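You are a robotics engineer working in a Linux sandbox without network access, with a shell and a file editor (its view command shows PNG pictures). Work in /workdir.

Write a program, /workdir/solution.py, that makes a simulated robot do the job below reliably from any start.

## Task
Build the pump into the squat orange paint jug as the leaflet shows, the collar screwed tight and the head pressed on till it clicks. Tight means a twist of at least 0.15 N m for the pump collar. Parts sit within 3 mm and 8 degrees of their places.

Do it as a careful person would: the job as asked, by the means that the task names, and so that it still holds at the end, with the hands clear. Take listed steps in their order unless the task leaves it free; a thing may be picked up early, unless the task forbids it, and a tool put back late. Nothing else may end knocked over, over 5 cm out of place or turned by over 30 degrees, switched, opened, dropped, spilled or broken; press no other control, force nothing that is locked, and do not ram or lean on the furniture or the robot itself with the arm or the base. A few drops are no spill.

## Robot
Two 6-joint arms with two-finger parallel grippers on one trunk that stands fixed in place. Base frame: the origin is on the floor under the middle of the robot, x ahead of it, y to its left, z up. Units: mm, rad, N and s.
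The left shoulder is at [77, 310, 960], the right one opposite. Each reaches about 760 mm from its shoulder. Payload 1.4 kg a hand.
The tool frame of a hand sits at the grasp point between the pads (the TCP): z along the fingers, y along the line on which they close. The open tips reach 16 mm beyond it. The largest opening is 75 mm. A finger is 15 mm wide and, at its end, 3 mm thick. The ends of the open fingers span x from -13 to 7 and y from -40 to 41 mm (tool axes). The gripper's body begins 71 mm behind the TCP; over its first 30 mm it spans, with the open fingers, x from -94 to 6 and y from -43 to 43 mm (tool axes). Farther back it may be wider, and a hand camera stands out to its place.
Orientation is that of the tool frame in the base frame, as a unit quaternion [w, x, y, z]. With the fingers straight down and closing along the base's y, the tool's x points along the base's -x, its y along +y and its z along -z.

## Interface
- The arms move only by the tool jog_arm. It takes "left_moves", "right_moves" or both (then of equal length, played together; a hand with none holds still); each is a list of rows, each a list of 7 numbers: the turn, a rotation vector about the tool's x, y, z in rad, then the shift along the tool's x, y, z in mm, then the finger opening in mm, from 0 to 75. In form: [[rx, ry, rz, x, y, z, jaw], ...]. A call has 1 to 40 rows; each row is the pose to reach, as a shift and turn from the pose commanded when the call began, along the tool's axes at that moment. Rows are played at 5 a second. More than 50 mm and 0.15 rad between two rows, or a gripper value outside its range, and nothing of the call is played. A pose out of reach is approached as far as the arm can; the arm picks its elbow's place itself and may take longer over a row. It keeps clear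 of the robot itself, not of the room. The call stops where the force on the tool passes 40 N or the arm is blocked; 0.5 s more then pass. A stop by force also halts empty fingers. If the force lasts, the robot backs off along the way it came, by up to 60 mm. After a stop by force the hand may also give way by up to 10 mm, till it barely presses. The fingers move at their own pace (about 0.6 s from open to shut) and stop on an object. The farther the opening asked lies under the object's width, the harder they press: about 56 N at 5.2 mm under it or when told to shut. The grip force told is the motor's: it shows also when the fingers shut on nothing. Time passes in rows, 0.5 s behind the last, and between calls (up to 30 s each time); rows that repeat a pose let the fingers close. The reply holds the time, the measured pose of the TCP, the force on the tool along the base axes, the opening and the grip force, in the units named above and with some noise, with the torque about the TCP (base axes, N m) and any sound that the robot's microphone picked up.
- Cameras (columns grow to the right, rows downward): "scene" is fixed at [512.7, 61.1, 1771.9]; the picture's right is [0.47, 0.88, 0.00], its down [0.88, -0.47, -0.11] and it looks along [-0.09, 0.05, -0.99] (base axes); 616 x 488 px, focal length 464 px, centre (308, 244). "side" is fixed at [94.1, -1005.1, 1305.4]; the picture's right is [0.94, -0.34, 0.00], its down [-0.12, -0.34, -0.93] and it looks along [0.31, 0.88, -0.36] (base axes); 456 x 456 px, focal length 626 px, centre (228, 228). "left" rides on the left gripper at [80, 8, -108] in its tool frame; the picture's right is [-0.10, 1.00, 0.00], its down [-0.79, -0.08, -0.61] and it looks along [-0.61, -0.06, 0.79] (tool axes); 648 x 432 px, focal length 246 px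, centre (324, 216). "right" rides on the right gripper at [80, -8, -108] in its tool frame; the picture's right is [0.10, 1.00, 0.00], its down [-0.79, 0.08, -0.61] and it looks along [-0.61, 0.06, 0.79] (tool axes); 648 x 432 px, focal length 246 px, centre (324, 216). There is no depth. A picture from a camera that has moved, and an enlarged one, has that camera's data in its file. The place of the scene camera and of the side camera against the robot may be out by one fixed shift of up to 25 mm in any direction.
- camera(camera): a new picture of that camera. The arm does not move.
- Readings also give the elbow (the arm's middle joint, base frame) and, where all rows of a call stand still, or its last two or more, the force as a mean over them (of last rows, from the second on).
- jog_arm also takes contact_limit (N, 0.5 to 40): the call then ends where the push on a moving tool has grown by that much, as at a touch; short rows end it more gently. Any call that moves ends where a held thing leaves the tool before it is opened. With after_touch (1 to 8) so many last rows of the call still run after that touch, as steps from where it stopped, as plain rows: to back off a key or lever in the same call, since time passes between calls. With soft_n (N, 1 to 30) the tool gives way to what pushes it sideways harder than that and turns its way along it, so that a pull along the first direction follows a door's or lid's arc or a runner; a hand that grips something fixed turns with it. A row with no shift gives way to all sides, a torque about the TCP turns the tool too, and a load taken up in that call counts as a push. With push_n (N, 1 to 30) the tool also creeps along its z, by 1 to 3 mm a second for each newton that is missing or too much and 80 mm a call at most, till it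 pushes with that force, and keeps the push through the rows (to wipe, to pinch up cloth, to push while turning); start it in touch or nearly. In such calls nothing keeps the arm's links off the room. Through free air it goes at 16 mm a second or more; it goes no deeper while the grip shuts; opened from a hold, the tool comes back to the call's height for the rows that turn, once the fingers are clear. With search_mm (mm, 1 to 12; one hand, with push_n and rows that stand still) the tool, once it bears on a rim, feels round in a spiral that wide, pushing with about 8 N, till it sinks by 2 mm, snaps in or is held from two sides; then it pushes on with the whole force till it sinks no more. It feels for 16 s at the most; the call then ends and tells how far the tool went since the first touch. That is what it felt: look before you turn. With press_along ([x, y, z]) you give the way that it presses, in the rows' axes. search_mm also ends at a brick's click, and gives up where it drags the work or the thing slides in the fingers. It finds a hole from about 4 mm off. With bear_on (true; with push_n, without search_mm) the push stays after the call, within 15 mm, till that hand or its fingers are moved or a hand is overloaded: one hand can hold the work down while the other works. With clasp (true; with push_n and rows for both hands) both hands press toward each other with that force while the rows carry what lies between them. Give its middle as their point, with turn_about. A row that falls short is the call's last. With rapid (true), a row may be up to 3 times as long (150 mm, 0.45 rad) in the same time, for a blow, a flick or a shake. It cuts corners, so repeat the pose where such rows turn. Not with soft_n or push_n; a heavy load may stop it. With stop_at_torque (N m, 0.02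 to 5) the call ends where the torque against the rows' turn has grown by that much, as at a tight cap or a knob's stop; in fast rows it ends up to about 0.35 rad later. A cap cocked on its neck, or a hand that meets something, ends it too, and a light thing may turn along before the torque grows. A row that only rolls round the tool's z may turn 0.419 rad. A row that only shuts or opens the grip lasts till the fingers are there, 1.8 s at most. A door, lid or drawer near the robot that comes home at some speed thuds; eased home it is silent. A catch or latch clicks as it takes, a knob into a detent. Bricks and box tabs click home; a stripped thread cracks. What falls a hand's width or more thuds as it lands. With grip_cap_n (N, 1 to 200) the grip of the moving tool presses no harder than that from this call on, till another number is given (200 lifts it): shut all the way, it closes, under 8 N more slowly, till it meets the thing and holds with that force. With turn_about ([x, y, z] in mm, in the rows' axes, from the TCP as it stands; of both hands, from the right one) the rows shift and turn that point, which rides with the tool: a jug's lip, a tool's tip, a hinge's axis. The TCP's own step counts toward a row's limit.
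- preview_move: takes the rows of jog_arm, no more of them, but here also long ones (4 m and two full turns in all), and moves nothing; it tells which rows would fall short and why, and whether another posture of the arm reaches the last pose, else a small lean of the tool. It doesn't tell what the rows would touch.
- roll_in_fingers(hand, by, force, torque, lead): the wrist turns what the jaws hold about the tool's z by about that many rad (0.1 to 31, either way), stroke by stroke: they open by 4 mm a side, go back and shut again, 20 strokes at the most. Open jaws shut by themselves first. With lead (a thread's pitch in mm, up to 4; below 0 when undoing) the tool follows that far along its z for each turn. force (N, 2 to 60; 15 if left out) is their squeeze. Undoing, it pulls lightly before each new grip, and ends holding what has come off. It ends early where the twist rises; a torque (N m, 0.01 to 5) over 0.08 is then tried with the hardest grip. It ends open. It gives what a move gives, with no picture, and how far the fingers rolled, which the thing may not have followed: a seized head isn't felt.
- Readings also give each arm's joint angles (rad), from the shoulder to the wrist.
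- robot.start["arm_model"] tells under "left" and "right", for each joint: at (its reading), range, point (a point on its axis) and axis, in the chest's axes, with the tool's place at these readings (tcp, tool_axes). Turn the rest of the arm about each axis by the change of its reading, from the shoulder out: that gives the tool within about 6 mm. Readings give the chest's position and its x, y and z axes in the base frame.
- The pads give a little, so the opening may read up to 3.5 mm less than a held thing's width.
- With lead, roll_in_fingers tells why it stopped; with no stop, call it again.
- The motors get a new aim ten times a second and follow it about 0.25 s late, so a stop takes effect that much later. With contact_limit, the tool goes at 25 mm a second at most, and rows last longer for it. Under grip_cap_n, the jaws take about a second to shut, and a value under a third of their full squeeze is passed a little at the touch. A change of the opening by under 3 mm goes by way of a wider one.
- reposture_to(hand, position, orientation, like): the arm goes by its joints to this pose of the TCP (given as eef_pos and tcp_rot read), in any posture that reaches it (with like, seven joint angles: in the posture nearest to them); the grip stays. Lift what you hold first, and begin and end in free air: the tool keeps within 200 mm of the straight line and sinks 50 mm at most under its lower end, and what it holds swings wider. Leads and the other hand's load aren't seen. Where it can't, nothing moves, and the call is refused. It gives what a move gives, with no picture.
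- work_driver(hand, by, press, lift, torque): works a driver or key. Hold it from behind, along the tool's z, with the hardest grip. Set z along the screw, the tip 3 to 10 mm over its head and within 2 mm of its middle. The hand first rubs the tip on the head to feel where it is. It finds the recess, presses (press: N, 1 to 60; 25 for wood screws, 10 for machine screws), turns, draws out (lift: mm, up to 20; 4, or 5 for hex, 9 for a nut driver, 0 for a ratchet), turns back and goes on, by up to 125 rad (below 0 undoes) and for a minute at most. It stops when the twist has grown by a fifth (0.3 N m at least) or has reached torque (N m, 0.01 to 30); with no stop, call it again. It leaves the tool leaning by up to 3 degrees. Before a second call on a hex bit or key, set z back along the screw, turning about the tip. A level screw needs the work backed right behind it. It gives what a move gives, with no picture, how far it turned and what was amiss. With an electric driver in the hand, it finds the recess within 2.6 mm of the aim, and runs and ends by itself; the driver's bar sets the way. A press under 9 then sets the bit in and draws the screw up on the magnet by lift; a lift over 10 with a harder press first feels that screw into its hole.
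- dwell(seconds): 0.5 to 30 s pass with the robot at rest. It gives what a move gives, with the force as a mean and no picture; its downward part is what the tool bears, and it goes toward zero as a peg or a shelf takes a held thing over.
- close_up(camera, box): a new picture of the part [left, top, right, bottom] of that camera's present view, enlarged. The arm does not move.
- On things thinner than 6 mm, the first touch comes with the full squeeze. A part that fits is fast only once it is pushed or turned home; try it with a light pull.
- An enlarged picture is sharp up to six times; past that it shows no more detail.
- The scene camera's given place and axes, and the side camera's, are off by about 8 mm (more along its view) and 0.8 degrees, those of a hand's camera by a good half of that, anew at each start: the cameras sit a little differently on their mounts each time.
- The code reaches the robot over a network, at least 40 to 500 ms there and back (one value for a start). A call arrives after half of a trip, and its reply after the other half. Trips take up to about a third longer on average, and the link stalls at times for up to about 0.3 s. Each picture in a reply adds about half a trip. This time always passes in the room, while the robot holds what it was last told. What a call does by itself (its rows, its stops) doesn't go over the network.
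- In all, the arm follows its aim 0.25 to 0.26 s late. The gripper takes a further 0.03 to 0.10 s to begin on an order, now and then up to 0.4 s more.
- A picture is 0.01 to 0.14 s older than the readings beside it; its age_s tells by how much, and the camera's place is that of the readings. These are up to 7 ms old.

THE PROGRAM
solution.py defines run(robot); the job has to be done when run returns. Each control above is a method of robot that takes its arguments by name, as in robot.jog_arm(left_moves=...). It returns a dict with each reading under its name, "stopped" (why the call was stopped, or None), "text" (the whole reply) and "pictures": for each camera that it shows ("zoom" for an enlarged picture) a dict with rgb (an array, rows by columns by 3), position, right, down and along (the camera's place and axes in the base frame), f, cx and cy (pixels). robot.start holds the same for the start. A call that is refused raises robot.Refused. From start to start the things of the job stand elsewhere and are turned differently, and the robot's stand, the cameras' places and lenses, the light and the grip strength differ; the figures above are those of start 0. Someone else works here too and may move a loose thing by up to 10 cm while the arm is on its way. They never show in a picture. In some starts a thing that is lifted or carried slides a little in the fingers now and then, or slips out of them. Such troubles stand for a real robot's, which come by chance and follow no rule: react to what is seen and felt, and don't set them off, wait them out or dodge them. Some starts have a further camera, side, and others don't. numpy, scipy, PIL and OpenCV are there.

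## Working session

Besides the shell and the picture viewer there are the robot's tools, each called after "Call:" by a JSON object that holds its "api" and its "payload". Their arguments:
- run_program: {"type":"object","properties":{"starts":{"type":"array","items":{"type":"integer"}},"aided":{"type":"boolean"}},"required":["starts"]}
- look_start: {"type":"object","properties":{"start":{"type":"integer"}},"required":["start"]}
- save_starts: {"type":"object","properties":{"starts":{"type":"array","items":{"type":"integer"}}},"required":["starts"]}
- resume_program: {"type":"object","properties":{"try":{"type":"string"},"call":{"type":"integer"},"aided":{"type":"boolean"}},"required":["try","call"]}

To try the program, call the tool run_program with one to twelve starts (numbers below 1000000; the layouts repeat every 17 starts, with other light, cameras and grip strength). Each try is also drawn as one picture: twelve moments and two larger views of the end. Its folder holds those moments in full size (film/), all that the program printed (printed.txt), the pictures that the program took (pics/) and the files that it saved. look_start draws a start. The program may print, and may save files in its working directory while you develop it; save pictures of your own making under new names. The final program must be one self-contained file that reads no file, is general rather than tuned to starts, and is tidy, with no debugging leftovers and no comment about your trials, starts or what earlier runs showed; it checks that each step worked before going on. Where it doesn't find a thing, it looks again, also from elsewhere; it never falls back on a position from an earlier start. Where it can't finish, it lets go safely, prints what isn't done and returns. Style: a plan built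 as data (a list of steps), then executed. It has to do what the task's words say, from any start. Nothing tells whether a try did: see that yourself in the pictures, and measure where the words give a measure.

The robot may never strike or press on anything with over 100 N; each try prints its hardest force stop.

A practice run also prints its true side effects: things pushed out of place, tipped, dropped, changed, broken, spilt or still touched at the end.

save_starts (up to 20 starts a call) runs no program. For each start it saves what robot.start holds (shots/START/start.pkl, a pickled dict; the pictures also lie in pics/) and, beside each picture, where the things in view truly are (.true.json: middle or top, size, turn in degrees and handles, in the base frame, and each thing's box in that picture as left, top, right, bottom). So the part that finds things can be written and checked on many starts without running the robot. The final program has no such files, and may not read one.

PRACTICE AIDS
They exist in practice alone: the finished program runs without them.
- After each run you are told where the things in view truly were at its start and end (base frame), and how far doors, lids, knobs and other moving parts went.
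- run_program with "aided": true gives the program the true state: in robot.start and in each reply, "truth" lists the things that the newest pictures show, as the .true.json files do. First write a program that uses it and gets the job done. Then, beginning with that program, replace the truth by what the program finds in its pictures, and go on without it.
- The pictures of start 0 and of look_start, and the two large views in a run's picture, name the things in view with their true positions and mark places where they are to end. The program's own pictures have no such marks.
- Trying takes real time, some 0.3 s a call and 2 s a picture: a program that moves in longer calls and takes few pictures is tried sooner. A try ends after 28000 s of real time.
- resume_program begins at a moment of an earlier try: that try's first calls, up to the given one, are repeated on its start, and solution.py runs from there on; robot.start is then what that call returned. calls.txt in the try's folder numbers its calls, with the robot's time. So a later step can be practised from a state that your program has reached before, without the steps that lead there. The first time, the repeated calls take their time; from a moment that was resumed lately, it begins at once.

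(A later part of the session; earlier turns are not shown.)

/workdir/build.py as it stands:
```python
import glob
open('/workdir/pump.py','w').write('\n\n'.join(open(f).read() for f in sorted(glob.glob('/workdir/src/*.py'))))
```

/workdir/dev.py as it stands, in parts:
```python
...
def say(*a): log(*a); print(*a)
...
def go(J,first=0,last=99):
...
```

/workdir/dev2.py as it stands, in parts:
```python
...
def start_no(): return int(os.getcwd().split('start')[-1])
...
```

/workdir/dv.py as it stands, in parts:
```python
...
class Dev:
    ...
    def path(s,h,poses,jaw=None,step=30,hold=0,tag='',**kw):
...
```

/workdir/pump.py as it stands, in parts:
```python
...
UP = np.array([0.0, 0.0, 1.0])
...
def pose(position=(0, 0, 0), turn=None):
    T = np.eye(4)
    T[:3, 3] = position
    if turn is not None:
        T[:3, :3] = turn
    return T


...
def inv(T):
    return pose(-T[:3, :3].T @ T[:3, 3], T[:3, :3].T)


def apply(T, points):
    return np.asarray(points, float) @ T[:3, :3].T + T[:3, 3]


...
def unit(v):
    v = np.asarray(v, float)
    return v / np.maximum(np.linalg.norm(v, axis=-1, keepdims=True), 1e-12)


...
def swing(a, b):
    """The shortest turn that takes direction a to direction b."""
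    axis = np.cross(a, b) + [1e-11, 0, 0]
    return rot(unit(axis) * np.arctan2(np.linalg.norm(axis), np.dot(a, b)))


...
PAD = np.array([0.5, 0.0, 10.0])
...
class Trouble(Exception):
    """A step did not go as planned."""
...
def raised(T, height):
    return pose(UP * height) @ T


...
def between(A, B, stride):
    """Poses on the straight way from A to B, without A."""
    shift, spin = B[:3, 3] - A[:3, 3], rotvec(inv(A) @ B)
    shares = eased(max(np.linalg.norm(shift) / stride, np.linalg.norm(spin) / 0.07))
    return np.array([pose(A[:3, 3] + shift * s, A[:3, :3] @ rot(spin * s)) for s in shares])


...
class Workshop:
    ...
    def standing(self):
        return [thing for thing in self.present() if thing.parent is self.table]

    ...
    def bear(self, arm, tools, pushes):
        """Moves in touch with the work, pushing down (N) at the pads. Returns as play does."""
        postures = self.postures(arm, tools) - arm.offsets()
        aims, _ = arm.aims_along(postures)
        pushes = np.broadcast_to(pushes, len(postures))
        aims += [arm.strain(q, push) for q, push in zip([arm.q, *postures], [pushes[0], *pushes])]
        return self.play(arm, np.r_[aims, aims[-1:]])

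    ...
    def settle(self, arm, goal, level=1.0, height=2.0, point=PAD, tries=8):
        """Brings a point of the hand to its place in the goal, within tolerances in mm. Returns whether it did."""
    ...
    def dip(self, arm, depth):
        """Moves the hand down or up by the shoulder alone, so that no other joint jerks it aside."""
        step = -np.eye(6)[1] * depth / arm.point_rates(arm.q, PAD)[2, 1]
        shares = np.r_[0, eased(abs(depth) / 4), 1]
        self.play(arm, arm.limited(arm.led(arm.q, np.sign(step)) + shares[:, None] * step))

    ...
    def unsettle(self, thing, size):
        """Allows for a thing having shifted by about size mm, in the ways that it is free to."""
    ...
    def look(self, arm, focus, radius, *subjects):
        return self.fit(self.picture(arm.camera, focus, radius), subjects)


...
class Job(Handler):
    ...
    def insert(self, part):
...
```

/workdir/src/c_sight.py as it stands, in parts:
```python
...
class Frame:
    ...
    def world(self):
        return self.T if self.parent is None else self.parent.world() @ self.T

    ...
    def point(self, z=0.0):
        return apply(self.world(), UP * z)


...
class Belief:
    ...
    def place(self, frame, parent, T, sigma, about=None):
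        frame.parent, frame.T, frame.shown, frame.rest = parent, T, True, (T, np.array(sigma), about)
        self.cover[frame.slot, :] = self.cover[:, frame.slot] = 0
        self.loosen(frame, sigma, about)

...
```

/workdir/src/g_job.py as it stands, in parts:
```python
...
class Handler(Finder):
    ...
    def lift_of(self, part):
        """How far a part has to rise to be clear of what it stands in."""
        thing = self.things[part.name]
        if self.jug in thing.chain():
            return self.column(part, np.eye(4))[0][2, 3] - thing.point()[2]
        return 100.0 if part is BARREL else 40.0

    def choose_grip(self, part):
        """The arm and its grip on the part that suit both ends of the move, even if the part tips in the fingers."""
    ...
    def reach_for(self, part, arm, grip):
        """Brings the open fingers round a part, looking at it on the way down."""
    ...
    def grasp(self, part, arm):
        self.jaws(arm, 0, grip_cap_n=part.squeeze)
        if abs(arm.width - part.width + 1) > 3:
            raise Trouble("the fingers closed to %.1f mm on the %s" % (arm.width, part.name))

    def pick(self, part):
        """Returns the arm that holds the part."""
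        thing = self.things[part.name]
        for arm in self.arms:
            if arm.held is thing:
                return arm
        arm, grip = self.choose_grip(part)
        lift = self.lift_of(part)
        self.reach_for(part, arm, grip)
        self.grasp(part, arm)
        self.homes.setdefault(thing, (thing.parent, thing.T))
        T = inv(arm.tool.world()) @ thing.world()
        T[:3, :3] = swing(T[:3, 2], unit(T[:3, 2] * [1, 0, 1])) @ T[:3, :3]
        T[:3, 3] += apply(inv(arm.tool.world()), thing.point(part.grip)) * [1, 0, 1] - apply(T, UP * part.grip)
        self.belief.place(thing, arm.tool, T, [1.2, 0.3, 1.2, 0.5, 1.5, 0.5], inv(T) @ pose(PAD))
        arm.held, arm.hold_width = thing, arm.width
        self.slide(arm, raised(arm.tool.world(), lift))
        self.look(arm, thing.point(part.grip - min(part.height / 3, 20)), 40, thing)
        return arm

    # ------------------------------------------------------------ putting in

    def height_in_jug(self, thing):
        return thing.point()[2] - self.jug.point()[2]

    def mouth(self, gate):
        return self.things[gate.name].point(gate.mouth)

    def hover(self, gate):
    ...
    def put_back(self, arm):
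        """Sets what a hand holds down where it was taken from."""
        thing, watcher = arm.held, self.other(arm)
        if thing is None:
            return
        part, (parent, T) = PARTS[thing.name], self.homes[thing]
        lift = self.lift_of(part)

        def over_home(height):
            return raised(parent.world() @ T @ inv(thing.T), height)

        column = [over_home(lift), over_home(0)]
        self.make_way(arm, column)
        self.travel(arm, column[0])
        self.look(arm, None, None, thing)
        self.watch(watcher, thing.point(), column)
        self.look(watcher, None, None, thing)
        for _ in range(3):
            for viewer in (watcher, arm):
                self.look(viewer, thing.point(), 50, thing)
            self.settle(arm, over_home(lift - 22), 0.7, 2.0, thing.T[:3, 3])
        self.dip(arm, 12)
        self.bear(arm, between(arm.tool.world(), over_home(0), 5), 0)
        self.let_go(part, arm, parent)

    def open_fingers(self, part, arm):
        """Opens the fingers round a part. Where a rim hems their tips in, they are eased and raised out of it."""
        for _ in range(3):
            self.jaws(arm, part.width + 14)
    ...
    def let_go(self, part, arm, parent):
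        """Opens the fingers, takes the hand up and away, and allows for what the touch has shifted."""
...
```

```bash
cd /workdir; for n in 034 037 040 043; do python3 grips.py $n 2>&1 | tail -12; done
```

```text
   sank on closing  [-0.5 -0.5 -0.5 -0.   0.2  0.6  0.7] 034_start2010
   grip dz          [-1.  -1.  -1.  -0.4  0.1  1.2  1.4] 034_start2006
   grip dz seen     [-1.  -0.9 -0.8 -0.3  0.2  0.7  0.8] 034_start2005
   lift err z       [-0.3 -0.3 -0.2  0.6  1.6  1.9  2. ] 034_start2006
   lift err         [0.5 0.5 0.6 1.1 2.3 2.8 2.9] 034_start2001
head 12
   settled z        [-0.7 -0.7 -0.5  0.1  0.7  0.9  0.9] 034_start2005
   sank on closing  [-0.4 -0.4 -0.4  0.2  0.7  0.9  0.9] 034_start2007
   grip dz          [-0.4 -0.4 -0.4  0.1  1.1  1.5  1.6] 034_start2008
   grip dz seen     [-1.3 -1.2 -0.9 -0.4  0.2  1.4  1.8] 034_start2005
   lift err z       [-4.7 -4.5 -3.8 -1.2  0.3  0.6  0.7] 034_start2009
   lift err         [0.3 0.4 0.9 1.6 4.1 4.6 4.7] 034_start2003
   sank on closing  [-0.9 -0.9 -0.9  0.2  0.8  1.   1.1] 037_start4007
   grip dz          [-0.8 -0.8 -0.7 -0.3  0.9  1.2  1.2] 037_start4008
   grip dz seen     [-0.9 -0.9 -0.8 -0.6  0.5  0.7  0.8] 037_start4006
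   lift err z       [-0.9 -0.9 -0.6  0.7  1.5  2.4  2.7] 037_start4004
   lift err         [0.4 0.4 0.7 1.4 2.  3.  3.3] 037_start4012
head 12
   settled z        [-0.8 -0.8 -0.8 -0.1  0.6  0.8  0.8] 037_start4006
   sank on closing  [-0.5 -0.5 -0.2  0.1  0.3  1.3  1.6] 037_start4008
   grip dz          [-0.7 -0.6 -0.5  0.1  0.9  1.3  1.4] 037_start4006
   grip dz seen     [-1.5 -1.3 -0.8 -0.1  0.5  1.3  1.5] 037_start4006
   lift err z       [-3.5 -3.4 -3.  -1.7  0.5  1.5  1.8] 037_start4013
   lift err         [0.2 0.3 0.5 2.2 3.5 3.6 3.7] 037_start4009
   sank on closing  [-0.4 -0.4 -0.3 -0.1  1.   1.1  1.1] 040_start4027
   grip dz          [-1.  -0.8 -0.1  0.3  1.1  2.1  2.4] 040_start4026
   grip dz seen     [-0.7 -0.7 -0.6  0.4  1.1  1.8  2. ] 040_start4026
   lift err z       [-1.  -0.9 -0.5  1.   2.1  2.7  2.9] 040_start4029
   lift err         [0.7 0.7 0.7 1.1 2.7 3.8 4.1] 040_start4030
head 12
   settled z        [-0.9 -0.8 -0.5  0.6  0.8  1.   1.1] 040_start4028
   sank on closing  [-0.3 -0.3 -0.2  0.1  0.5  0.7  0.8] 040_start4036
   grip dz          [-0.4 -0.4 -0.3  0.6  1.   1.3  1.4] 040_start4033
   grip dz seen     [-0.8 -0.8 -0.6  0.2  0.7  0.8  0.8] 040_start4028
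   lift err z       [-3.5 -3.5 -3.4 -1.4 -0.2  1.1  1.5] 040_start4032
   lift err         [0.6 0.7 0.9 1.7 4.1 4.4 4.4] 040_start4026
   sank on closing  [-0.9 -0.9 -0.9 -0.1  0.7  1.5  1.8] 043_start4049
   grip dz          [-0.7 -0.7 -0.6  0.3  1.2  1.2  1.2] 043_start4047
   grip dz seen     [-0.8 -0.8 -0.8  0.2  1.6  1.6  1.6] 043_start4046
   lift err z       [-0.9 -0.9 -0.8  1.   1.8  2.5  2.7] 043_start4039
   lift err         [1.1 1.1 1.2 1.5 1.9 4.  4.5] 043_start4041
head 11
   settled z        [-0.9 -0.8 -0.4  0.5  1.   1.1  1.1] 043_start4043
   sank on closing  [-0.4 -0.4 -0.3  0.   0.4  1.1  1.2] 043_start4043
   grip dz          [-1.3 -1.  -0.   0.5  1.1  1.2  1.2] 043_start4043
   grip dz seen     [-1.2 -1.1 -0.6  0.   0.8  0.9  0.9] 043_start4043
   lift err z       [-2.6 -2.6 -2.5 -1.2  0.5  1.2  1.4] 043_start4045
   lift err         [0.7 0.8 1.  1.4 3.  3.5 3.6] 043_start4040
```

```bash
cd /workdir; grep -n -A22 "GRIP ball" runs/043_start4044/dev.log | cut -c1-220 | head -40; python3 grips.py 033 034 037 038 039 040 043 | cut -c1-100
```

```text
67:GRIP ball right lean 45 yaw 37
68-  #47 drive l 33 asked [-242.4  468.3   55.9] err [-0.5 -1.5 -0.9] F [1.3 0.8 1.2] w 40.4 q3 2.1
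69-  #48 drive r 25 asked [  48.9  265.  -129.4] err [-2.7  2.  -1.4] F [-1.9 -1.5  0.5] w 44.2 q3 1.2
70-p023 #49 right f245 0.7s dtool [-1.4  2.2 -3.5] ball:15/0.95 spring:47/0.91 piston:60/0.97 board:312/0.98 rightF:71/0.97 rightF:73/0.98
71-  #50 drive r 7 asked [  5.5  -2.9 -25.6] err [-1.1  3.4  4.2] F [-0.5 -0.8 -0.4] w 27.9 q3 1.2
72-  #51 settle r True calls 2 from [-5.5  2.9 25.6] left [-0.6  1.6  0.8] tol 2.0 2.5
73-p024 #52 right f663 0.8s dtool [-1.   1.8  0.3] ball:40/0.94 spring:170/0.91 piston:124/0.93 board:507/0.88 rightF:109/0.79 rightF:123/0.97
74-  #53 drive r 5 asked [  1.7  -3.5 -12. ] err [ 0.2 -0.1  0.3] F [-0.8 -0.4  1. ] w 27.9 q3 1.2
75-  #53 settle r True calls 1 from [-1.7  3.5 12. ] left [ 0.2 -0.   0.3] tol 1.5 2.5
76-p025 #54 right f846 0.8s dtool [-0.3 -0.1  0.3] ball:52/0.95 spring:108/0.87 piston:73/0.93 board:416/0.90 rightF:150/0.91 rightF:165/0.97
77-  #55 settle r True calls 1 from [-0.1 -0.2  5.4] left [-0.6 -0.2  0.6] tol 1.0 1.0
78-  #56 jaws r 0 -> 13.6 F [0.5 2.  0.2] grip 15.9
79-  #57 drive r 10 asked [-0. -0. 40.] err [ -7.2  -5.9 -18.9] F [ 0.4  0.2 -3.2] w 13.5 q3 1.3
80-p026 #58 right f750 0.9s dtool [ 2.8 -0.5  0.9] held [-0.9  0.1 -0.6 -0.  -0.1  0. ] ball:49/0.94 spring:196/0.57 piston:157/0.55 board:376/0.43 rightF:144/0.94 rightF:160/0.95
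81-p027 #58 right f750 0.8s dtool [-0.5 -0.6 -0.1] held [-0.9  0.1 -0.5 -0.  -0.2  0. ] ball:49/0.94 spring:204/0.66 piston:157/0.63 board:342/0.43 rightF:144/0.94 rightF:160/0.95
82-p028 #58 right f750 0.8s dtool [-1.6 -2.7 -7. ] held [-1.1  0.1 -0.3 -0.1 -0.2  0. ] ball:48/0.94 spring:185/0.70 piston:136/0.91 board:385/0.47 rightF:144/0.94 rightF:160/0.95
83-  #59 drive r 22 asked [  29.2 -169.2  143.1] err [-0.2 -2.1 -2.3] F [-0.1  0.3  1.8] w 12.6 q3 1.6
84-p029 #60 right f245 0.6s dtool [2.1 5.7 7.7] held [-1.8  0.1  2.  -0.1 -0.6  0. ] jug:66/0.87 barrel:132/0.93 ball:14/0.96 spring:40/0.56 piston:62/0.41 board:190/0.41 rightF:70/0.98 rightF:70/0.98
85-p030 #60 right f245 0.5s dtool [-0.   2.7  9.3] held [-2.5  0.1  3.1 -0.1 -0.7  0. ] jug:66/0.95 barrel:127/0.93 ball:14/0.96 spring:37/0.65 piston:55/0.46 board:214/0.41 rightF:70/0.98 rightF:70/0.98
86-p031 #60 right f245 0.7s dtool [-0.5  9.   9.7] held [-5.6 -0.   8.   0.  -1.5  0. ] jug:65/0.94 barrel:127/0.92 ball:14/0.97 spring:31/0.60 piston:57/0.53 board:208/0.52 rightF:73/0.98 rightF:73/0.97
87-  #61 drive l 24 asked [ 156.8 -349.5  -30.4] err [-0.9 -3.2  2.5] F [-2.5  0.2  0. ] w 75.3 q3 1.5
88-p032 #62 left f245 0.7s dtool [-0.9  5.3  6.6] held [ 5.3 -0.3 -8.   0.4  1.4 -0. ] jug:83/0.86 barrel:58/0.91 spring:27/0.69 collar:73/0.95 ring:35/0.96 head:46/0.94 board:169/0.58 block:43/0.98 leftF:68/0.97 leftF:6
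89-SPOT board left False [611.1 102.7 739.5] yaw -71 NoneTraceback (most recent call last):
  File "/workdir/grips.py", line 13, in <module>
    left=np.array(re.search(r'left \[([^\]]*)\]',L[i-1]).group(1).split(),float)
                  ^^^^^^^^^^^^^^^^^^^^^^^^^^^^^^^^^^^^^^^^^^^^
AttributeError: 'NoneType' object has no attribute 'group'
```

```bash
cd /workdir; python3 grips.py 034 037 039 040 043 | cut -c1-100; python3 - <<'E'
import re,glob
# lean of ball grips
import collections
c=collections.Counter()
for f in glob.glob('runs/0[34]*/dev.log'):
    for l in open(f):
        if l.startswith('GRIP ball'): c[int(l.split()[4])]+=1
print(sorted(c.items()))
E
```

```text
barrel 54
   settled z        [-0.9 -0.7 -0.5  0.2  0.7  1.   1. ] 037_start4011
   sank on closing  [-1.4 -1.3 -0.8 -0.   0.9  1.2  1.6] 040_start4029
   grip dz          [-1.6 -1.5 -0.9  0.   1.1  1.9  2. ] 034_start2009
   grip dz seen     [-1.8 -1.7 -0.9  0.1  1.   1.6  2.1] 037_start4011
   lift err z       [-5.4 -5.3 -4.7 -3.2 -2.  -1.6 -1.4] 039_start4021
   lift err         [1.7 2.2 2.6 3.7 5.  5.5 5.8] 034_start2010
ball 54
   settled z        [-0.9 -0.9 -0.5  0.3  0.9  1.2  1.3] 039_start4025
   sank on closing  [-2.6 -1.8 -1.   0.   0.7  1.   1.8] 043_start4044
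   grip dz          [-2.  -1.1 -0.8  0.2  1.1  1.4  1.4] 043_start4044
   grip dz seen     [-3.1 -2.9 -1.3 -0.3  0.7  1.2  1.2] 043_start4044
   lift err z       [-18.9  -7.7  -6.4  -2.8   0.4   1.5   1.9] 043_start4044
   lift err         [ 0.5  0.6  0.9  3.   6.7  8.4 21.1] 039_start4022
spring 54
   settled z        [-0.9 -0.8 -0.6  0.2  0.8  1.   1. ] 040_start4031
   sank on closing  [-1.3 -1.2 -0.6  0.1  0.6  1.3  1.4] 040_start4027
   grip dz          [-1.6 -1.  -0.8  0.2  1.   1.6  1.9] 039_start4020
   grip dz seen     [-3.3 -2.  -1.2 -0.3  0.6  1.1  1.8] 037_start4014
   lift err z       [-5.8 -5.2 -3.3 -1.7  0.3  1.3  2.5] 034_start2000
   lift err         [0.1 0.5 0.7 1.9 3.5 5.3 6.9] 040_start4029
piston 53
   settled z        [-1.  -0.9 -0.8  0.   0.8  0.9  0.9] 040_start4029
   sank on closing  [-1.8 -1.4 -0.8  0.1  1.5  2.5  2.7] 040_start4035
   grip dz          [-2.5 -1.4 -0.9  0.1  1.3  2.1  2.2] 040_start4035
   grip dz seen     [-2.7 -1.9 -1.4 -0.3  0.8  1.3  1.5] 040_start4035
   lift err z       [-3.5 -3.5 -2.7 -0.5  1.1  2.   2.1] 040_start4034
   lift err         [0.5 0.5 0.6 1.3 3.  3.6 4. ] 037_start4011
collar 53
   settled z        [-0.9 -0.8 -0.7  0.   0.8  0.9  1. ] 039_start4024
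   sank on closing  [-0.9 -0.8 -0.2  0.1  0.9  1.5  1.6] 043_start4041
   grip dz          [-1.6 -1.3 -0.7  0.2  1.   1.7  1.8] 037_start4004
   grip dz seen     [-1.5 -1.5 -0.8  0.1  1.   1.5  2.1] 040_start4034
   lift err z       [-2.  -1.8 -1.3  0.2  1.5  1.8  1.9] 040_start4032
   lift err         [0.2 0.3 0.5 1.2 2.2 2.5 3.1] 039_start4023
ring 53
   settled z        [-1.  -0.9 -0.6  0.1  0.7  1.   1.3] 037_start4008
   sank on closing  [-0.9 -0.9 -0.5 -0.   0.9  1.2  1.8] 037_start4007
   grip dz          [-1.  -1.  -0.7 -0.1  1.2  1.4  2.4] 034_start2006
   grip dz seen     [-1.  -0.9 -0.8 -0.2  0.8  1.6  2. ] 034_start2005
   lift err z       [-1.3 -1.  -0.7  0.8  2.   2.7  2.9] 039_start4022
   lift err         [0.4 0.5 0.7 1.3 2.4 4.1 4.5] 037_start4012
head 53
   settled z        [-0.9 -0.9 -0.5  0.3  0.8  1.1  1.1] 040_start4028
   sank on closing  [-0.5 -0.4 -0.3  0.1  0.5  1.2  1.6] 037_start4008
   grip dz          [-1.3 -0.6 -0.4  0.4  1.1  1.4  1.6] 043_start4043
   grip dz seen     [-1.5 -1.3 -0.8 -0.   0.7  1.5  1.8] 037_start4006
   lift err z       [-4.7 -4.4 -3.5 -1.2  0.5  1.5  1.8] 034_start2009
   lift err         [0.2 0.3 0.9 1.7 4.  4.7 5.4] 037_start4009
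[(45, 57), (50, 57)]
```

```bash
cd /workdir; cat ed.py; cp -r src src_old5; python3 - <<'E'
p='/workdir/src/g_job.py'
s=open(p).read()
old=s[s.index('    def pick(self, part):'):s.index('    # ------------------------------------------------------------ putting in')]
new='''    def take_hold(self, part, arm, grip):
        """Grips a part, and grips anew if the hand has risen or sunk while the fingers shut."""
        thing = self.things[part.name]
        self.reach_for(part, arm, grip)
        self.grasp(part, arm)
        for _ in range(2):
            if abs(apply(arm.tool.world(), PAD)[2] - thing.point(part.grip)[2]) < max(part.height / 10, 1.5):
                break
            self.open_fingers(part, arm)
            self.unsettle(thing, 1)
            self.look(arm, thing.point(part.grip), max(35, part.width), thing)
            self.settle(arm, thing.world() @ grip, 1.0, 1.0)
            self.grasp(part, arm)
        self.homes.setdefault(thing, (thing.parent, thing.T))
        T = inv(arm.tool.world()) @ thing.world()
        T[:3, :3] = swing(T[:3, 2], unit(T[:3, 2] * [1, 0, 1])) @ T[:3, :3]
        T[:3, 3] += apply(inv(arm.tool.world()), thing.point(part.grip)) * [1, 0, 1] - apply(T, UP * part.grip)
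        self.belief.place(thing, arm.tool, T, [1.2, 0.3, 1.2, 0.5, 1.5, 0.5], inv(T) @ pose(PAD))
        arm.held, arm.hold_width = thing, arm.width

    def pick(self, part):
        """Returns the arm that holds the part. If more than the part weighs on the hand, all is set down again."""
        thing = self.things[part.name]
        for arm in self.arms:
            if arm.held is thing:
                return arm
        arm, grip = self.choose_grip(part)
        holder, lift = thing.parent, self.lift_of(part)
        self.take_hold(part, arm, grip)
        hold = arm.tool.world()
        if self.bear(arm, between(hold, raised(hold, lift), 6), 0) or arm.tool.point()[2] < hold[2, 3] + lift - 11:
            self.set_down(part, arm, hold, holder)
            self.missing = self.standing()
            raise Trouble("the %s does not come free" % part.name)
        self.look(arm, thing.point(part.grip - min(part.height / 3, 20)), 40, thing)
        return arm

'''
s=s.replace(old,new)
s=s.replace('''        self.dip(arm, 12)
        self.bear(arm, between(arm.tool.world(), over_home(0), 5), 0)
        self.let_go(part, arm, parent)
''','''        self.dip(arm, 12)
        self.set_down(part, arm, over_home(0), parent)

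    def set_down(self, part, arm, tool, parent):
        self.bear(arm, between(arm.tool.world(), tool, 5), 0)
        self.let_go(part, arm, parent)
''')
open(p,'w').write(s)
E
python3 build.py; sed -n 1,60p src/c_sight.py | head -5; grep -n "def place" -A22 src/c_sight.py; grep -n "def jostle" -A14 src/c_sight.py
```

```text
def sub(path,old,new):
    path='/workdir/src/'+path if '/' not in path and not path.startswith(('dev','replay')) else path
    s=open(path).read()
    assert s.count(old)==1,(path,old[:60],s.count(old))
    open(path,'w').write(s.replace(old,new))
def cut(path,start,end,new):
    path='/workdir/src/'+path if '/' not in path and not path.startswith(('dev','replay')) else path
    s=open(path).read()
    assert s.count(start)==1,(path,start,s.count(start))
    i=s.index(start); j=s.index(end,i+1)
    open(path,'w').write(s[:i]+new+s[j:])
# ---------------------------------------------------------------- what is believed about the room

SWELL = 0.15


123:    def place(self, frame, parent, T, sigma, about=None):
124-        frame.parent, frame.T, frame.shown, frame.rest = parent, T, True, (T, np.array(sigma), about)
125-        self.cover[frame.slot, :] = self.cover[:, frame.slot] = 0
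126-        self.loosen(frame, sigma, about)
127-
128-    def jostle(self, frame, share):
129-        """Shakes a frame within the play that it was placed with: a share of what was learned since is lost."""
130-        T, sigma, about = frame.rest
131-        keep = np.r_[np.full(5, np.sqrt(1 - share ** 2)), 1]
132-        frame.T = T @ nudge(keep * twist_of(inv(T) @ frame.T))
133-        self.carry(frame, np.diag(keep))
134-        self.loosen(frame, share * sigma, about)
135-
136-    def shift(self, delta):
137-        for frame in self.frames:
138-            if frame.slot is not None:
139-                frame.T = frame.T @ nudge(delta[frame.slot])
140-
141-    def rates(self, frame, points, ways):
142-        """How far points that ride on the frame move along the given ways, for a change of each unknown."""
143-        J = np.zeros((len(points), len(self.cover)))
144-        for link in frame.chain():
145-            if link.slot is not None:
128:    def jostle(self, frame, share):
129-        """Shakes a frame within the play that it was placed with: a share of what was learned since is lost."""
130-        T, sigma, about = frame.rest
131-        keep = np.r_[np.full(5, np.sqrt(1 - share ** 2)), 1]
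132-        frame.T = T @ nudge(keep * twist_of(inv(T) @ frame.T))
133-        self.carry(frame, np.diag(keep))
134-        self.loosen(frame, share * sigma, about)
135-
136-    def shift(self, delta):
137-        for frame in self.frames:
138-            if frame.slot is not None:
139-                frame.T = frame.T @ nudge(delta[frame.slot])
140-
141-    def rates(self, frame, points, ways):
142-        """How far points that ride on the frame move along the given ways, for a change of each unknown."""
```

```bash
cd /workdir; cat >> dev2.py <<'E'

class Pinch(Dev):
    mode=None
    def reach_for(s,part,arm,grip):
        super().reach_for(part,arm,grip)
        if part is BALL and s.mode=='sink':
            s.mode=None; say('INJECT sink'); s.dip(arm,4.5)
    def pick(s,part):
        if part is BALL and s.mode=='pinch':
            s.mode=None; say('INJECT pinch'); BALL.grip=8.5
            try: return super().pick(part)
            finally: BALL.grip=12.5
        return super().pick(part)
E
cat > solution.py <<'E'
import sys; sys.path.insert(0,'/workdir')
from dev2 import *
def run(robot):
    J=Pinch(robot); J.mode='sink' if start_no() in (4029,4041) else 'pinch'; go(J,0,3)
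E
python3 -c "import dev2"
```

```text
(no output)
```

Call:
{"api": "run_program", "payload": {"starts": [4044,4027,4029,4040,4041,4046]}}

```text
start 4044: the program ran to its end; ended at 275 s after 128 calls; force stops 0; side effects: none; picture: runs/044_start4044/film.png
truly, at the start (base frame, mm): squat paint jug middle [549.0, -79.0, 807.0], turned -124.0 degrees; pump barrel middle [576.0, 180.0, 820.0], turned -84.0 degrees; valve ball middle [529.0, 99.0, 761.0], turned -174.0 degrees; pump spring middle [584.0, 105.0, 769.0], turned -174.0 degrees; pump piston middle [522.0, 174.0, 787.0], turned -174.0 degrees; dose ring middle [434.0, -277.0, 746.0], turned 178.0 degrees; pump collar middle [429.0, -157.0, 756.0], turned -100.0 degrees; pump head middle [512.0, -261.0, 776.0], turned 15.0 degrees; peg block middle [510.0, -254.0, 758.0], turned -75.0 degrees
truly, at the end (base frame, mm): squat paint jug middle [549.0, -79.0, 807.0], turned -124.0 degrees; pump barrel middle [548.0, -79.0, 820.0], turned -112.0 degrees; valve ball middle [548.0, -79.0, 821.0], turned -173.0 degrees; pump spring middle [549.0, -78.0, 848.0], turned 179.0 degrees; pump piston middle [512.0, 169.0, 787.0], turned -171.0 degrees; dose ring middle [434.0, -277.0, 746.0], turned 178.0 degrees; pump collar middle [429.0, -157.0, 756.0], turned -100.0 degrees; pump head middle [512.0, -261.0, 776.0], turned 15.0 degrees; pump leaflet middle [756.0, 16.0, 873.0], turned -95.0 degrees; peg block middle [510.0, -254.0, 758.0], turned -75.0 degrees; drying board middle [548.0, 140.0, 787.0], turned -81.0 degrees
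INJECT pinch
TROUBLE call 59 pic 26 Trouble('the ball does not come free')
finished: calls 128 t 273.4 real 514

start 4027: the program ran to its end; ended at 267 s after 134 calls; force stops 0; side effects: none; picture: runs/044_start4027/film.png
truly, at the start (base frame, mm): squat paint jug middle [549.0, -79.0, 807.0], turned -124.0 degrees; pump barrel middle [576.0, 180.0, 820.0], turned -84.0 degrees; valve ball middle [529.0, 99.0, 761.0], turned -174.0 degrees; pump spring middle [584.0, 105.0, 769.0], turned -174.0 degrees; pump piston middle [522.0, 174.0, 787.0], turned -174.0 degrees; dose ring middle [434.0, -278.0, 746.0], turned 178.0 degrees; pump collar middle [429.0, -157.0, 756.0], turned -100.0 degrees; pump head middle [512.0, -261.0, 776.0], turned 15.0 degrees; peg block middle [510.0, -254.0, 758.0], turned -75.0 degrees; drying board middle [555.0, 142.0, 787.0], turned -84.0 degrees
truly, at the end (base frame, mm): squat paint jug middle [549.0, -79.0, 807.0], turned -124.0 degrees; pump barrel middle [550.0, -79.0, 820.0], turned -114.0 degrees; valve ball middle [550.0, -79.0, 821.0], turned 129.0 degrees; pump spring middle [550.0, -80.0, 848.0], turned 169.0 degrees; pump piston middle [511.0, 166.0, 787.0], turned -170.0 degrees; dose ring middle [434.0, -278.0, 746.0], turned 178.0 degrees; pump collar middle [429.0, -157.0, 756.0], turned -100.0 degrees; pump head middle [512.0, -261.0, 776.0], turned 15.0 degrees; drying board middle [546.0, 137.0, 787.0], turned -80.0 degrees; pump leaflet middle [756.0, 15.0, 873.0], turned -95.0 degrees; peg block middle [510.0, -254.0, 758.0], turned -75.0 degrees
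INJECT pinch
TROUBLE call 68 pic 26 Trouble('the ball does not come free')
finished: calls 134 t 265.9 real 520

start 4029: the program ran to its end; ended at 289 s after 157 calls; force stops 0; side effects: none; picture: runs/044_start4029/film.png
truly, at the start (base frame, mm): squat paint jug middle [612.0, -81.0, 807.0], turned -88.0 degrees; pump barrel middle [500.0, 181.0, 820.0], turned -96.0 degrees; valve ball middle [437.0, 112.0, 761.0], turned 174.0 degrees; pump spring middle [492.0, 106.0, 769.0], turned 174.0 degrees; pump piston middle [445.0, 187.0, 787.0], turned 174.0 degrees; dose ring middle [508.0, -175.0, 746.0], turned -169.0 degrees; pump collar middle [442.0, -209.0, 756.0], turned -73.0 degrees; pump head middle [530.0, -267.0, 776.0], turned -4.0 degrees; peg block middle [531.0, -261.0, 758.0], turned -94.0 degrees; drying board middle [471.0, 149.0, 787.0], turned -96.0 degrees
truly, at the end (base frame, mm): squat paint jug middle [612.0, -81.0, 807.0], turned -88.0 degrees; pump barrel middle [613.0, -81.0, 820.0], turned -106.0 degrees; valve ball middle [613.0, -81.0, 821.0], turned -146.0 degrees; pump spring middle [613.0, -80.0, 848.0], turned 147.0 degrees; pump piston middle [443.0, 187.0, 787.0], turned 174.0 degrees; dose ring middle [508.0, -175.0, 746.0], turned -169.0 degrees; pump collar middle [442.0, -209.0, 756.0], turned -73.0 degrees; pump head middle [530.0, -267.0, 776.0], turned -4.0 degrees; pump leaflet middle [782.0, -20.0, 873.0], turned -90.0 degrees; drying board middle [469.0, 149.0, 787.0], turned -96.0 degrees; peg block middle [531.0, -261.0, 758.0], turned -94.0 degrees
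INJECT sink
TROUBLE call 116 pic 50 Trouble("the way is out of the right arm's reach")
finished: calls 157 t 287.6 real 582

start 4040: the program ran to its end; ended at 340 s after 163 calls; force stops 0; side effects: none; picture: runs/044_start4040/film.png
truly, at the start (base frame, mm): squat paint jug middle [555.0, -72.0, 807.0], turned -98.0 degrees; pump barrel middle [520.0, 140.0, 820.0], turned -73.0 degrees; valve ball middle [489.0, 53.0, 761.0], turned -163.0 degrees; pump spring middle [541.0, 68.0, 769.0], turned -163.0 degrees; pump piston middle [467.0, 124.0, 787.0], turned -163.0 degrees; dose ring middle [393.0, -197.0, 746.0], turned -145.0 degrees; pump collar middle [414.0, -104.0, 756.0], turned -53.0 degrees; pump head middle [519.0, -212.0, 776.0], turned -25.0 degrees; drying board middle [506.0, 99.0, 787.0], turned -73.0 degrees; peg block middle [522.0, -206.0, 758.0], turned -115.0 degrees
truly, at the end (base frame, mm): squat paint jug middle [555.0, -72.0, 807.0], turned -98.0 degrees; pump barrel middle [556.0, -72.0, 820.0], turned -91.0 degrees; valve ball middle [549.0, 107.0, 759.0], turned -162.0 degrees; pump spring middle [534.0, 65.0, 769.0], turned -161.0 degrees; pump piston middle [457.0, 118.0, 787.0], turned -160.0 degrees; dose ring middle [393.0, -197.0, 746.0], turned -145.0 degrees; pump collar middle [414.0, -104.0, 756.0], turned -53.0 degrees; pump head middle [519.0, -212.0, 776.0], turned -25.0 degrees; peg block middle [522.0, -206.0, 758.0], turned -115.0 degrees; drying board middle [497.0, 95.0, 787.0], turned -71.0 degrees
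INJECT pinch
TROUBLE call 63 pic 26 Trouble('the ball does not come free')
TROUBLE call 94 pic 47 Lost('it has lost the ball')
TROUBLE call 117 pic 63 Lost('it has lost the ball')
TROUBLE call 139 pic 79 Lost('it has lost the ball')
GAVE UP at put the ball into the barrel Lost('it has lost the ball')
withdrew None

start 4041: the program ran to its end; ended at 269 s after 112 calls; force stops 0; side effects: none; picture: runs/044_start4041/film.png
truly, at the start (base frame, mm): squat paint jug middle [567.0, -79.0, 807.0], turned -56.0 degrees; pump barrel middle [486.0, 187.0, 820.0], turned -85.0 degrees; valve ball middle [438.0, 107.0, 761.0], turned -175.0 degrees; pump spring middle [492.0, 112.0, 769.0], turned -175.0 degrees; pump piston middle [431.0, 182.0, 787.0], turned -175.0 degrees; dose ring middle [487.0, -311.0, 746.0], turned -147.0 degrees; pump collar middle [434.0, -174.0, 756.0], turned -127.0 degrees; pump head middle [573.0, -231.0, 776.0], turned 14.0 degrees; drying board middle [464.0, 150.0, 787.0], turned -85.0 degrees; peg block middle [572.0, -225.0, 758.0], turned -76.0 degrees
truly, at the end (base frame, mm): squat paint jug middle [567.0, -79.0, 807.0], turned -56.0 degrees; pump barrel middle [566.0, -79.0, 820.0], turned -98.0 degrees; valve ball middle [566.0, -79.0, 821.0], turned 159.0 degrees; pump spring middle [566.0, -80.0, 848.0], turned 161.0 degrees; pump piston middle [430.0, 182.0, 787.0], turned -175.0 degrees; dose ring middle [487.0, -311.0, 746.0], turned -147.0 degrees; pump collar middle [434.0, -174.0, 756.0], turned -127.0 degrees; pump head middle [573.0, -231.0, 776.0], turned 14.0 degrees; drying board middle [463.0, 150.0, 787.0], turned -85.0 degrees; pump leaflet middle [762.0, -78.0, 873.0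], turned -92.0 degrees; peg block middle [572.0, -225.0, 758.0], turned -76.0 degrees
INJECT sink
finished: calls 112 t 266.8 real 484

start 4046: the program ran to its end; ended at 321 s after 156 calls; force stops 0; side effects: none; picture: runs/044_start4046/film.png
truly, at the start (base frame, mm): squat paint jug middle [612.0, -81.0, 807.0], turned -88.0 degrees; pump barrel middle [500.0, 181.0, 820.0], turned -96.0 degrees; valve ball middle [437.0, 113.0, 761.0], turned 174.0 degrees; pump spring middle [492.0, 107.0, 769.0], turned 174.0 degrees; pump piston middle [445.0, 187.0, 787.0], turned 174.0 degrees; dose ring middle [508.0, -175.0, 746.0], turned -169.0 degrees; pump collar middle [442.0, -209.0, 756.0], turned -73.0 degrees; pump head middle [531.0, -267.0, 776.0], turned -4.0 degrees; peg block middle [531.0, -260.0, 758.0], turned -94.0 degrees; drying board middle [471.0, 149.0, 787.0], turned -96.0 degrees
truly, at the end (base frame, mm): squat paint jug middle [612.0, -81.0, 807.0], turned -88.0 degrees; pump barrel middle [612.0, -82.0, 820.0], turned -118.0 degrees; pump spring middle [613.0, -82.0, 848.0], turned 149.0 degrees; pump piston middle [433.0, 175.0, 787.0], turned 178.0 degrees; dose ring middle [508.0, -175.0, 746.0], turned -169.0 degrees; pump collar middle [442.0, -209.0, 756.0], turned -73.0 degrees; pump head middle [531.0, -267.0, 776.0], turned -4.0 degrees; pump leaflet middle [782.0, -20.0, 873.0], turned -90.0 degrees; drying board middle [460.0, 137.0, 787.0], turned -95.0 degrees; peg block middle [531.0, -260.0, 758.0], turned -94.0 degrees
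INJECT pinch
TROUBLE call 71 pic 28 Trouble('the ball does not come free')
TROUBLE call 90 pic 47 Trouble('the fingers closed to 0.1 mm on the ball')
TROUBLE call 97 pic 55 Lost('it has lost the ball')
finished: calls 156 t 320.2 real 596
```

```bash
cd /workdir; grep -n -A32 "GRIP ball" runs/044_start4040/dev.log | cut -c1-200 | head -48
```

```text
68:GRIP ball right lean 45 yaw 39
69-  #49 drive l 40 asked [-248.2  455.6   62. ] err [1. 2. 0.] F [0.8 1.7 1.2] w 40.2 q3 2.1
70-  #50 drive r 19 asked [   2.2  197.7 -123.8] err [-1.9 -1.4 -1. ] F [-3.3 -1.5  1.3] w 43.7 q3 1.6
71-p023 #51 right f245 0.6s dtool [-2.5  1.8 -5. ] jug:120/0.95 barrel:29/0.99 ball:14/0.90 spring:44/0.93 piston:69/0.96 board:310/0.97 rightF:68/0.99 rightF:71/0.97
72-  #52 drive r 7 asked [  5.4   2.5 -24.9] err [-0.1 -1.3  0.5] F [-3.1 -2.1  1.2] w 27.8 q3 1.6
73-  #52 settle r True calls 1 from [-5.5 -2.5 24.8] left [-0.2 -1.3  0.5] tol 2.0 2.5
74-p024 #53 right f693 0.9s dtool [-0.7  2.1  1. ] ball:42/0.94 spring:177/0.91 piston:125/0.95 board:472/0.94 rightF:105/0.98 rightF:117/0.94
75-  #54 drive r 6 asked [  0.7  -1.3 -16. ] err [-0.1 -0.1 -0.2] F [-0.7 -0.7  1.6] w 27.8 q3 1.6
76-  #54 settle r True calls 1 from [-0.8  1.4 15.9] left [-0.1 -0.1 -0.2] tol 1.5 2.5
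77-p025 #55 right f874 0.8s dtool [ 0.2 -0.5 -0.3] ball:54/0.94 spring:158/0.91 piston:60/0.92 board:384/0.94 rightF:154/0.98 rightF:170/0.95
78-  #58 settle r True calls 3 from [-0.1 -0.6  4.4] left [-0.3 -0.6 -0.1] tol 1.0 1.0
79-  #59 jaws r 0 -> 13.2 F [0.  0.4 1.2] grip 14.5
80-  #60 bear r 10 push 0 asked [ 0.  0. 40.] err [ -5.9  -5.3 -13.1] F [ 0.7  0.3 -4.6] T10 [0.4 0.  0.2] w 13.2
81-  #61 bear r 9 push 0 asked [  5.9   5.3 -26.9] err [-5.8 -4.7 -0.4] F [-5.  -5.   6.8] T10 [-0.7  0.6  0.4] w 13.2
82-  #62 jaws r 28 -> 28.2 F [0.5 0.  0. ] grip 0.0
83-  #63 drive r 9 asked [-0.  -0.  35.5] err [-0.3 -1.2 -1.9] F [-0.2 -0.4 -0.7] w 28.2 q3 1.6
84-TROUBLE call 63 pic 26 Trouble('the ball does not come free')
85-p026 #64 scene f670 0.7s dtool jug:52/0.99 barrel:73/0.95 spring:33/0.96 piston:48/1.01 collar:23/0.82 ring:35/0.95 head:55/0.93 board:218/0.95 block:76/0.92
86-p027 #65 scene f1603 0.7s dtool jug:115/0.94 barrel:177/0.93 spring:34/0.94 collar:56/0.70 ring:52/0.98 head:110/0.95 board:37/0.98 block:154/0.99
87-SPOT jug scene True [554.8 -62.  738.7] yaw -0 None
88-p028 #66 scene f670 0.3s dtool jug:50/0.99 barrel:73/0.94 spring:32/0.95 piston:48/1.00 collar:23/0.84 ring:35/0.95 head:55/0.93 board:218/0.95 block:76/0.92
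89-p029 #67 scene f4009 0.6s dtool collar:423/0.25
90-p030 #68 scene f3894 0.6s dtool collar:476/0.31
91-p031 #69 scene f3989 0.6s dtool collar:456/0.31 ring:183/0.93
92-SPOT collar scene False [414.  -94.8 738.8] yaw -0 None
93-p032 #70 left f245 0.7s dtool [2.8 0.8 0.9] jug:27/0.91 ball:11/0.90 spring:20/0.79 piston:36/0.87 collar:52/0.90 ring:32/0.91 board:147/0.92 block:20/0.94 leftF:71/0.98 leftF:69/0.97
94-SPOT collar left False [414.1 -97.1 738.3] yaw -0 None
95-p033 #71 right f245 0.6s dtool [ 1.4 -0.7  0.5] jug:128/0.94 barrel:31/0.99 ball:17/0.86 spring:45/0.95 piston:72/0.98 board:292/0.97 rightF:68/1.00 rightF:69/0.97
96-p034 #72 right f659 0.7s dtool [0.  0.3 0.2] jug:123/0.85 spring:95/0.94 collar:229/0.42 board:178/0.94 rightF:87/0.94
97-p035 #73 right f515 0.7s dtool [-0.1  0.3  0.3] jug:109/0.87 spring:85/0.94 collar:37/0.90 board:188/0.93 rightF:57/0.97
98-SPOT collar right True [556.5 -33.5 738.5] yaw -0 None
99-p036 #74 scene f670 0.3s dtool jug:50/0.99 barrel:73/0.94 spring:33/0.96 piston:48/1.00 collar:7/0.87 ring:35/0.94 head:55/0.93 board:219/0.95 block:76/0.92
100-p037 #75 scene f4009 0.5s dtool ring:183/0.94
--
109:GRIP ball right lean 45 yaw 41
110-  #81 drive r 4 asked [-5.9 -6.  13.1] err [-0.8 -1.   0.1] F [ 2.4  0.4 -0.7] w 44.2 q3 1.7
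111-p043 #82 right f245 0.8s dtool [-0.9  0.2 -0.9] jug:119/0.96 barrel:34/0.98 ball:16/0.87 spring:45/0.93 piston:69/0.98 board:299/0.98 rightF:68/0.99 rightF:71/0.97
112-  #83 drive r 8 asked [  2.    0.7 -29.5] err [-1.6 -1.7 -1.4] F [-0.9 -0.8  1.5] w 27.9 q3 1.7
113-  #84 settle r True calls 2 from [-2.  -0.7 29.4] left [0.8 0.6 1.2] tol 2.0 2.5
114-p044 #85 right f684 0.8s dtool [ 0.7 -0.2 -0.3] ball:46/0.59 spring:159/0.91 piston:118/0.95 board:468/0.84 rightF:112/0.95 rightF:126/0.93
115-p045 #85 right f684 0.7s dtool [ 0.5  0.1 -0.2] ball:52/0.80 spring:159/0.91 piston:118/0.95 board:468/0.84 rightF:112/0.95 rightF:126/0.93
116-  #86 settle r True calls 1 from [ 0.2 -0.7  7.4] left [ 0.2  0.4 -0.4] tol 1.5 2.5
117-p046 #87 right f869 0.8s dtool [ 0.6 -1.   0.3] ball:67/0.80 spring:161/0.91 piston:66/0.94 board:384/0.91 rightF:152/0.92 rightF:170/0.90
118-  #92 settle r True calls 5 from [ 0.9 -0.7  5. ] left [ 0.4 -0.7 -0.8] tol 1.0 1.0
119-  #93 jaws r 0 -> 12.4 F [ 0.6 -0.8  0.8] grip 10.2
120-  #94 EVENT jog_arm ['stopped in row 4 (right hand): the held thing left the tool; the commanded pose is now the measured one']
121-TROUBLE call 94 pic 47 Lost('it has lost the ball')
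122-  #95 jaws r 14.1 -> 13.9 F [-0.2  0.1 -0.1] grip 0.0
```

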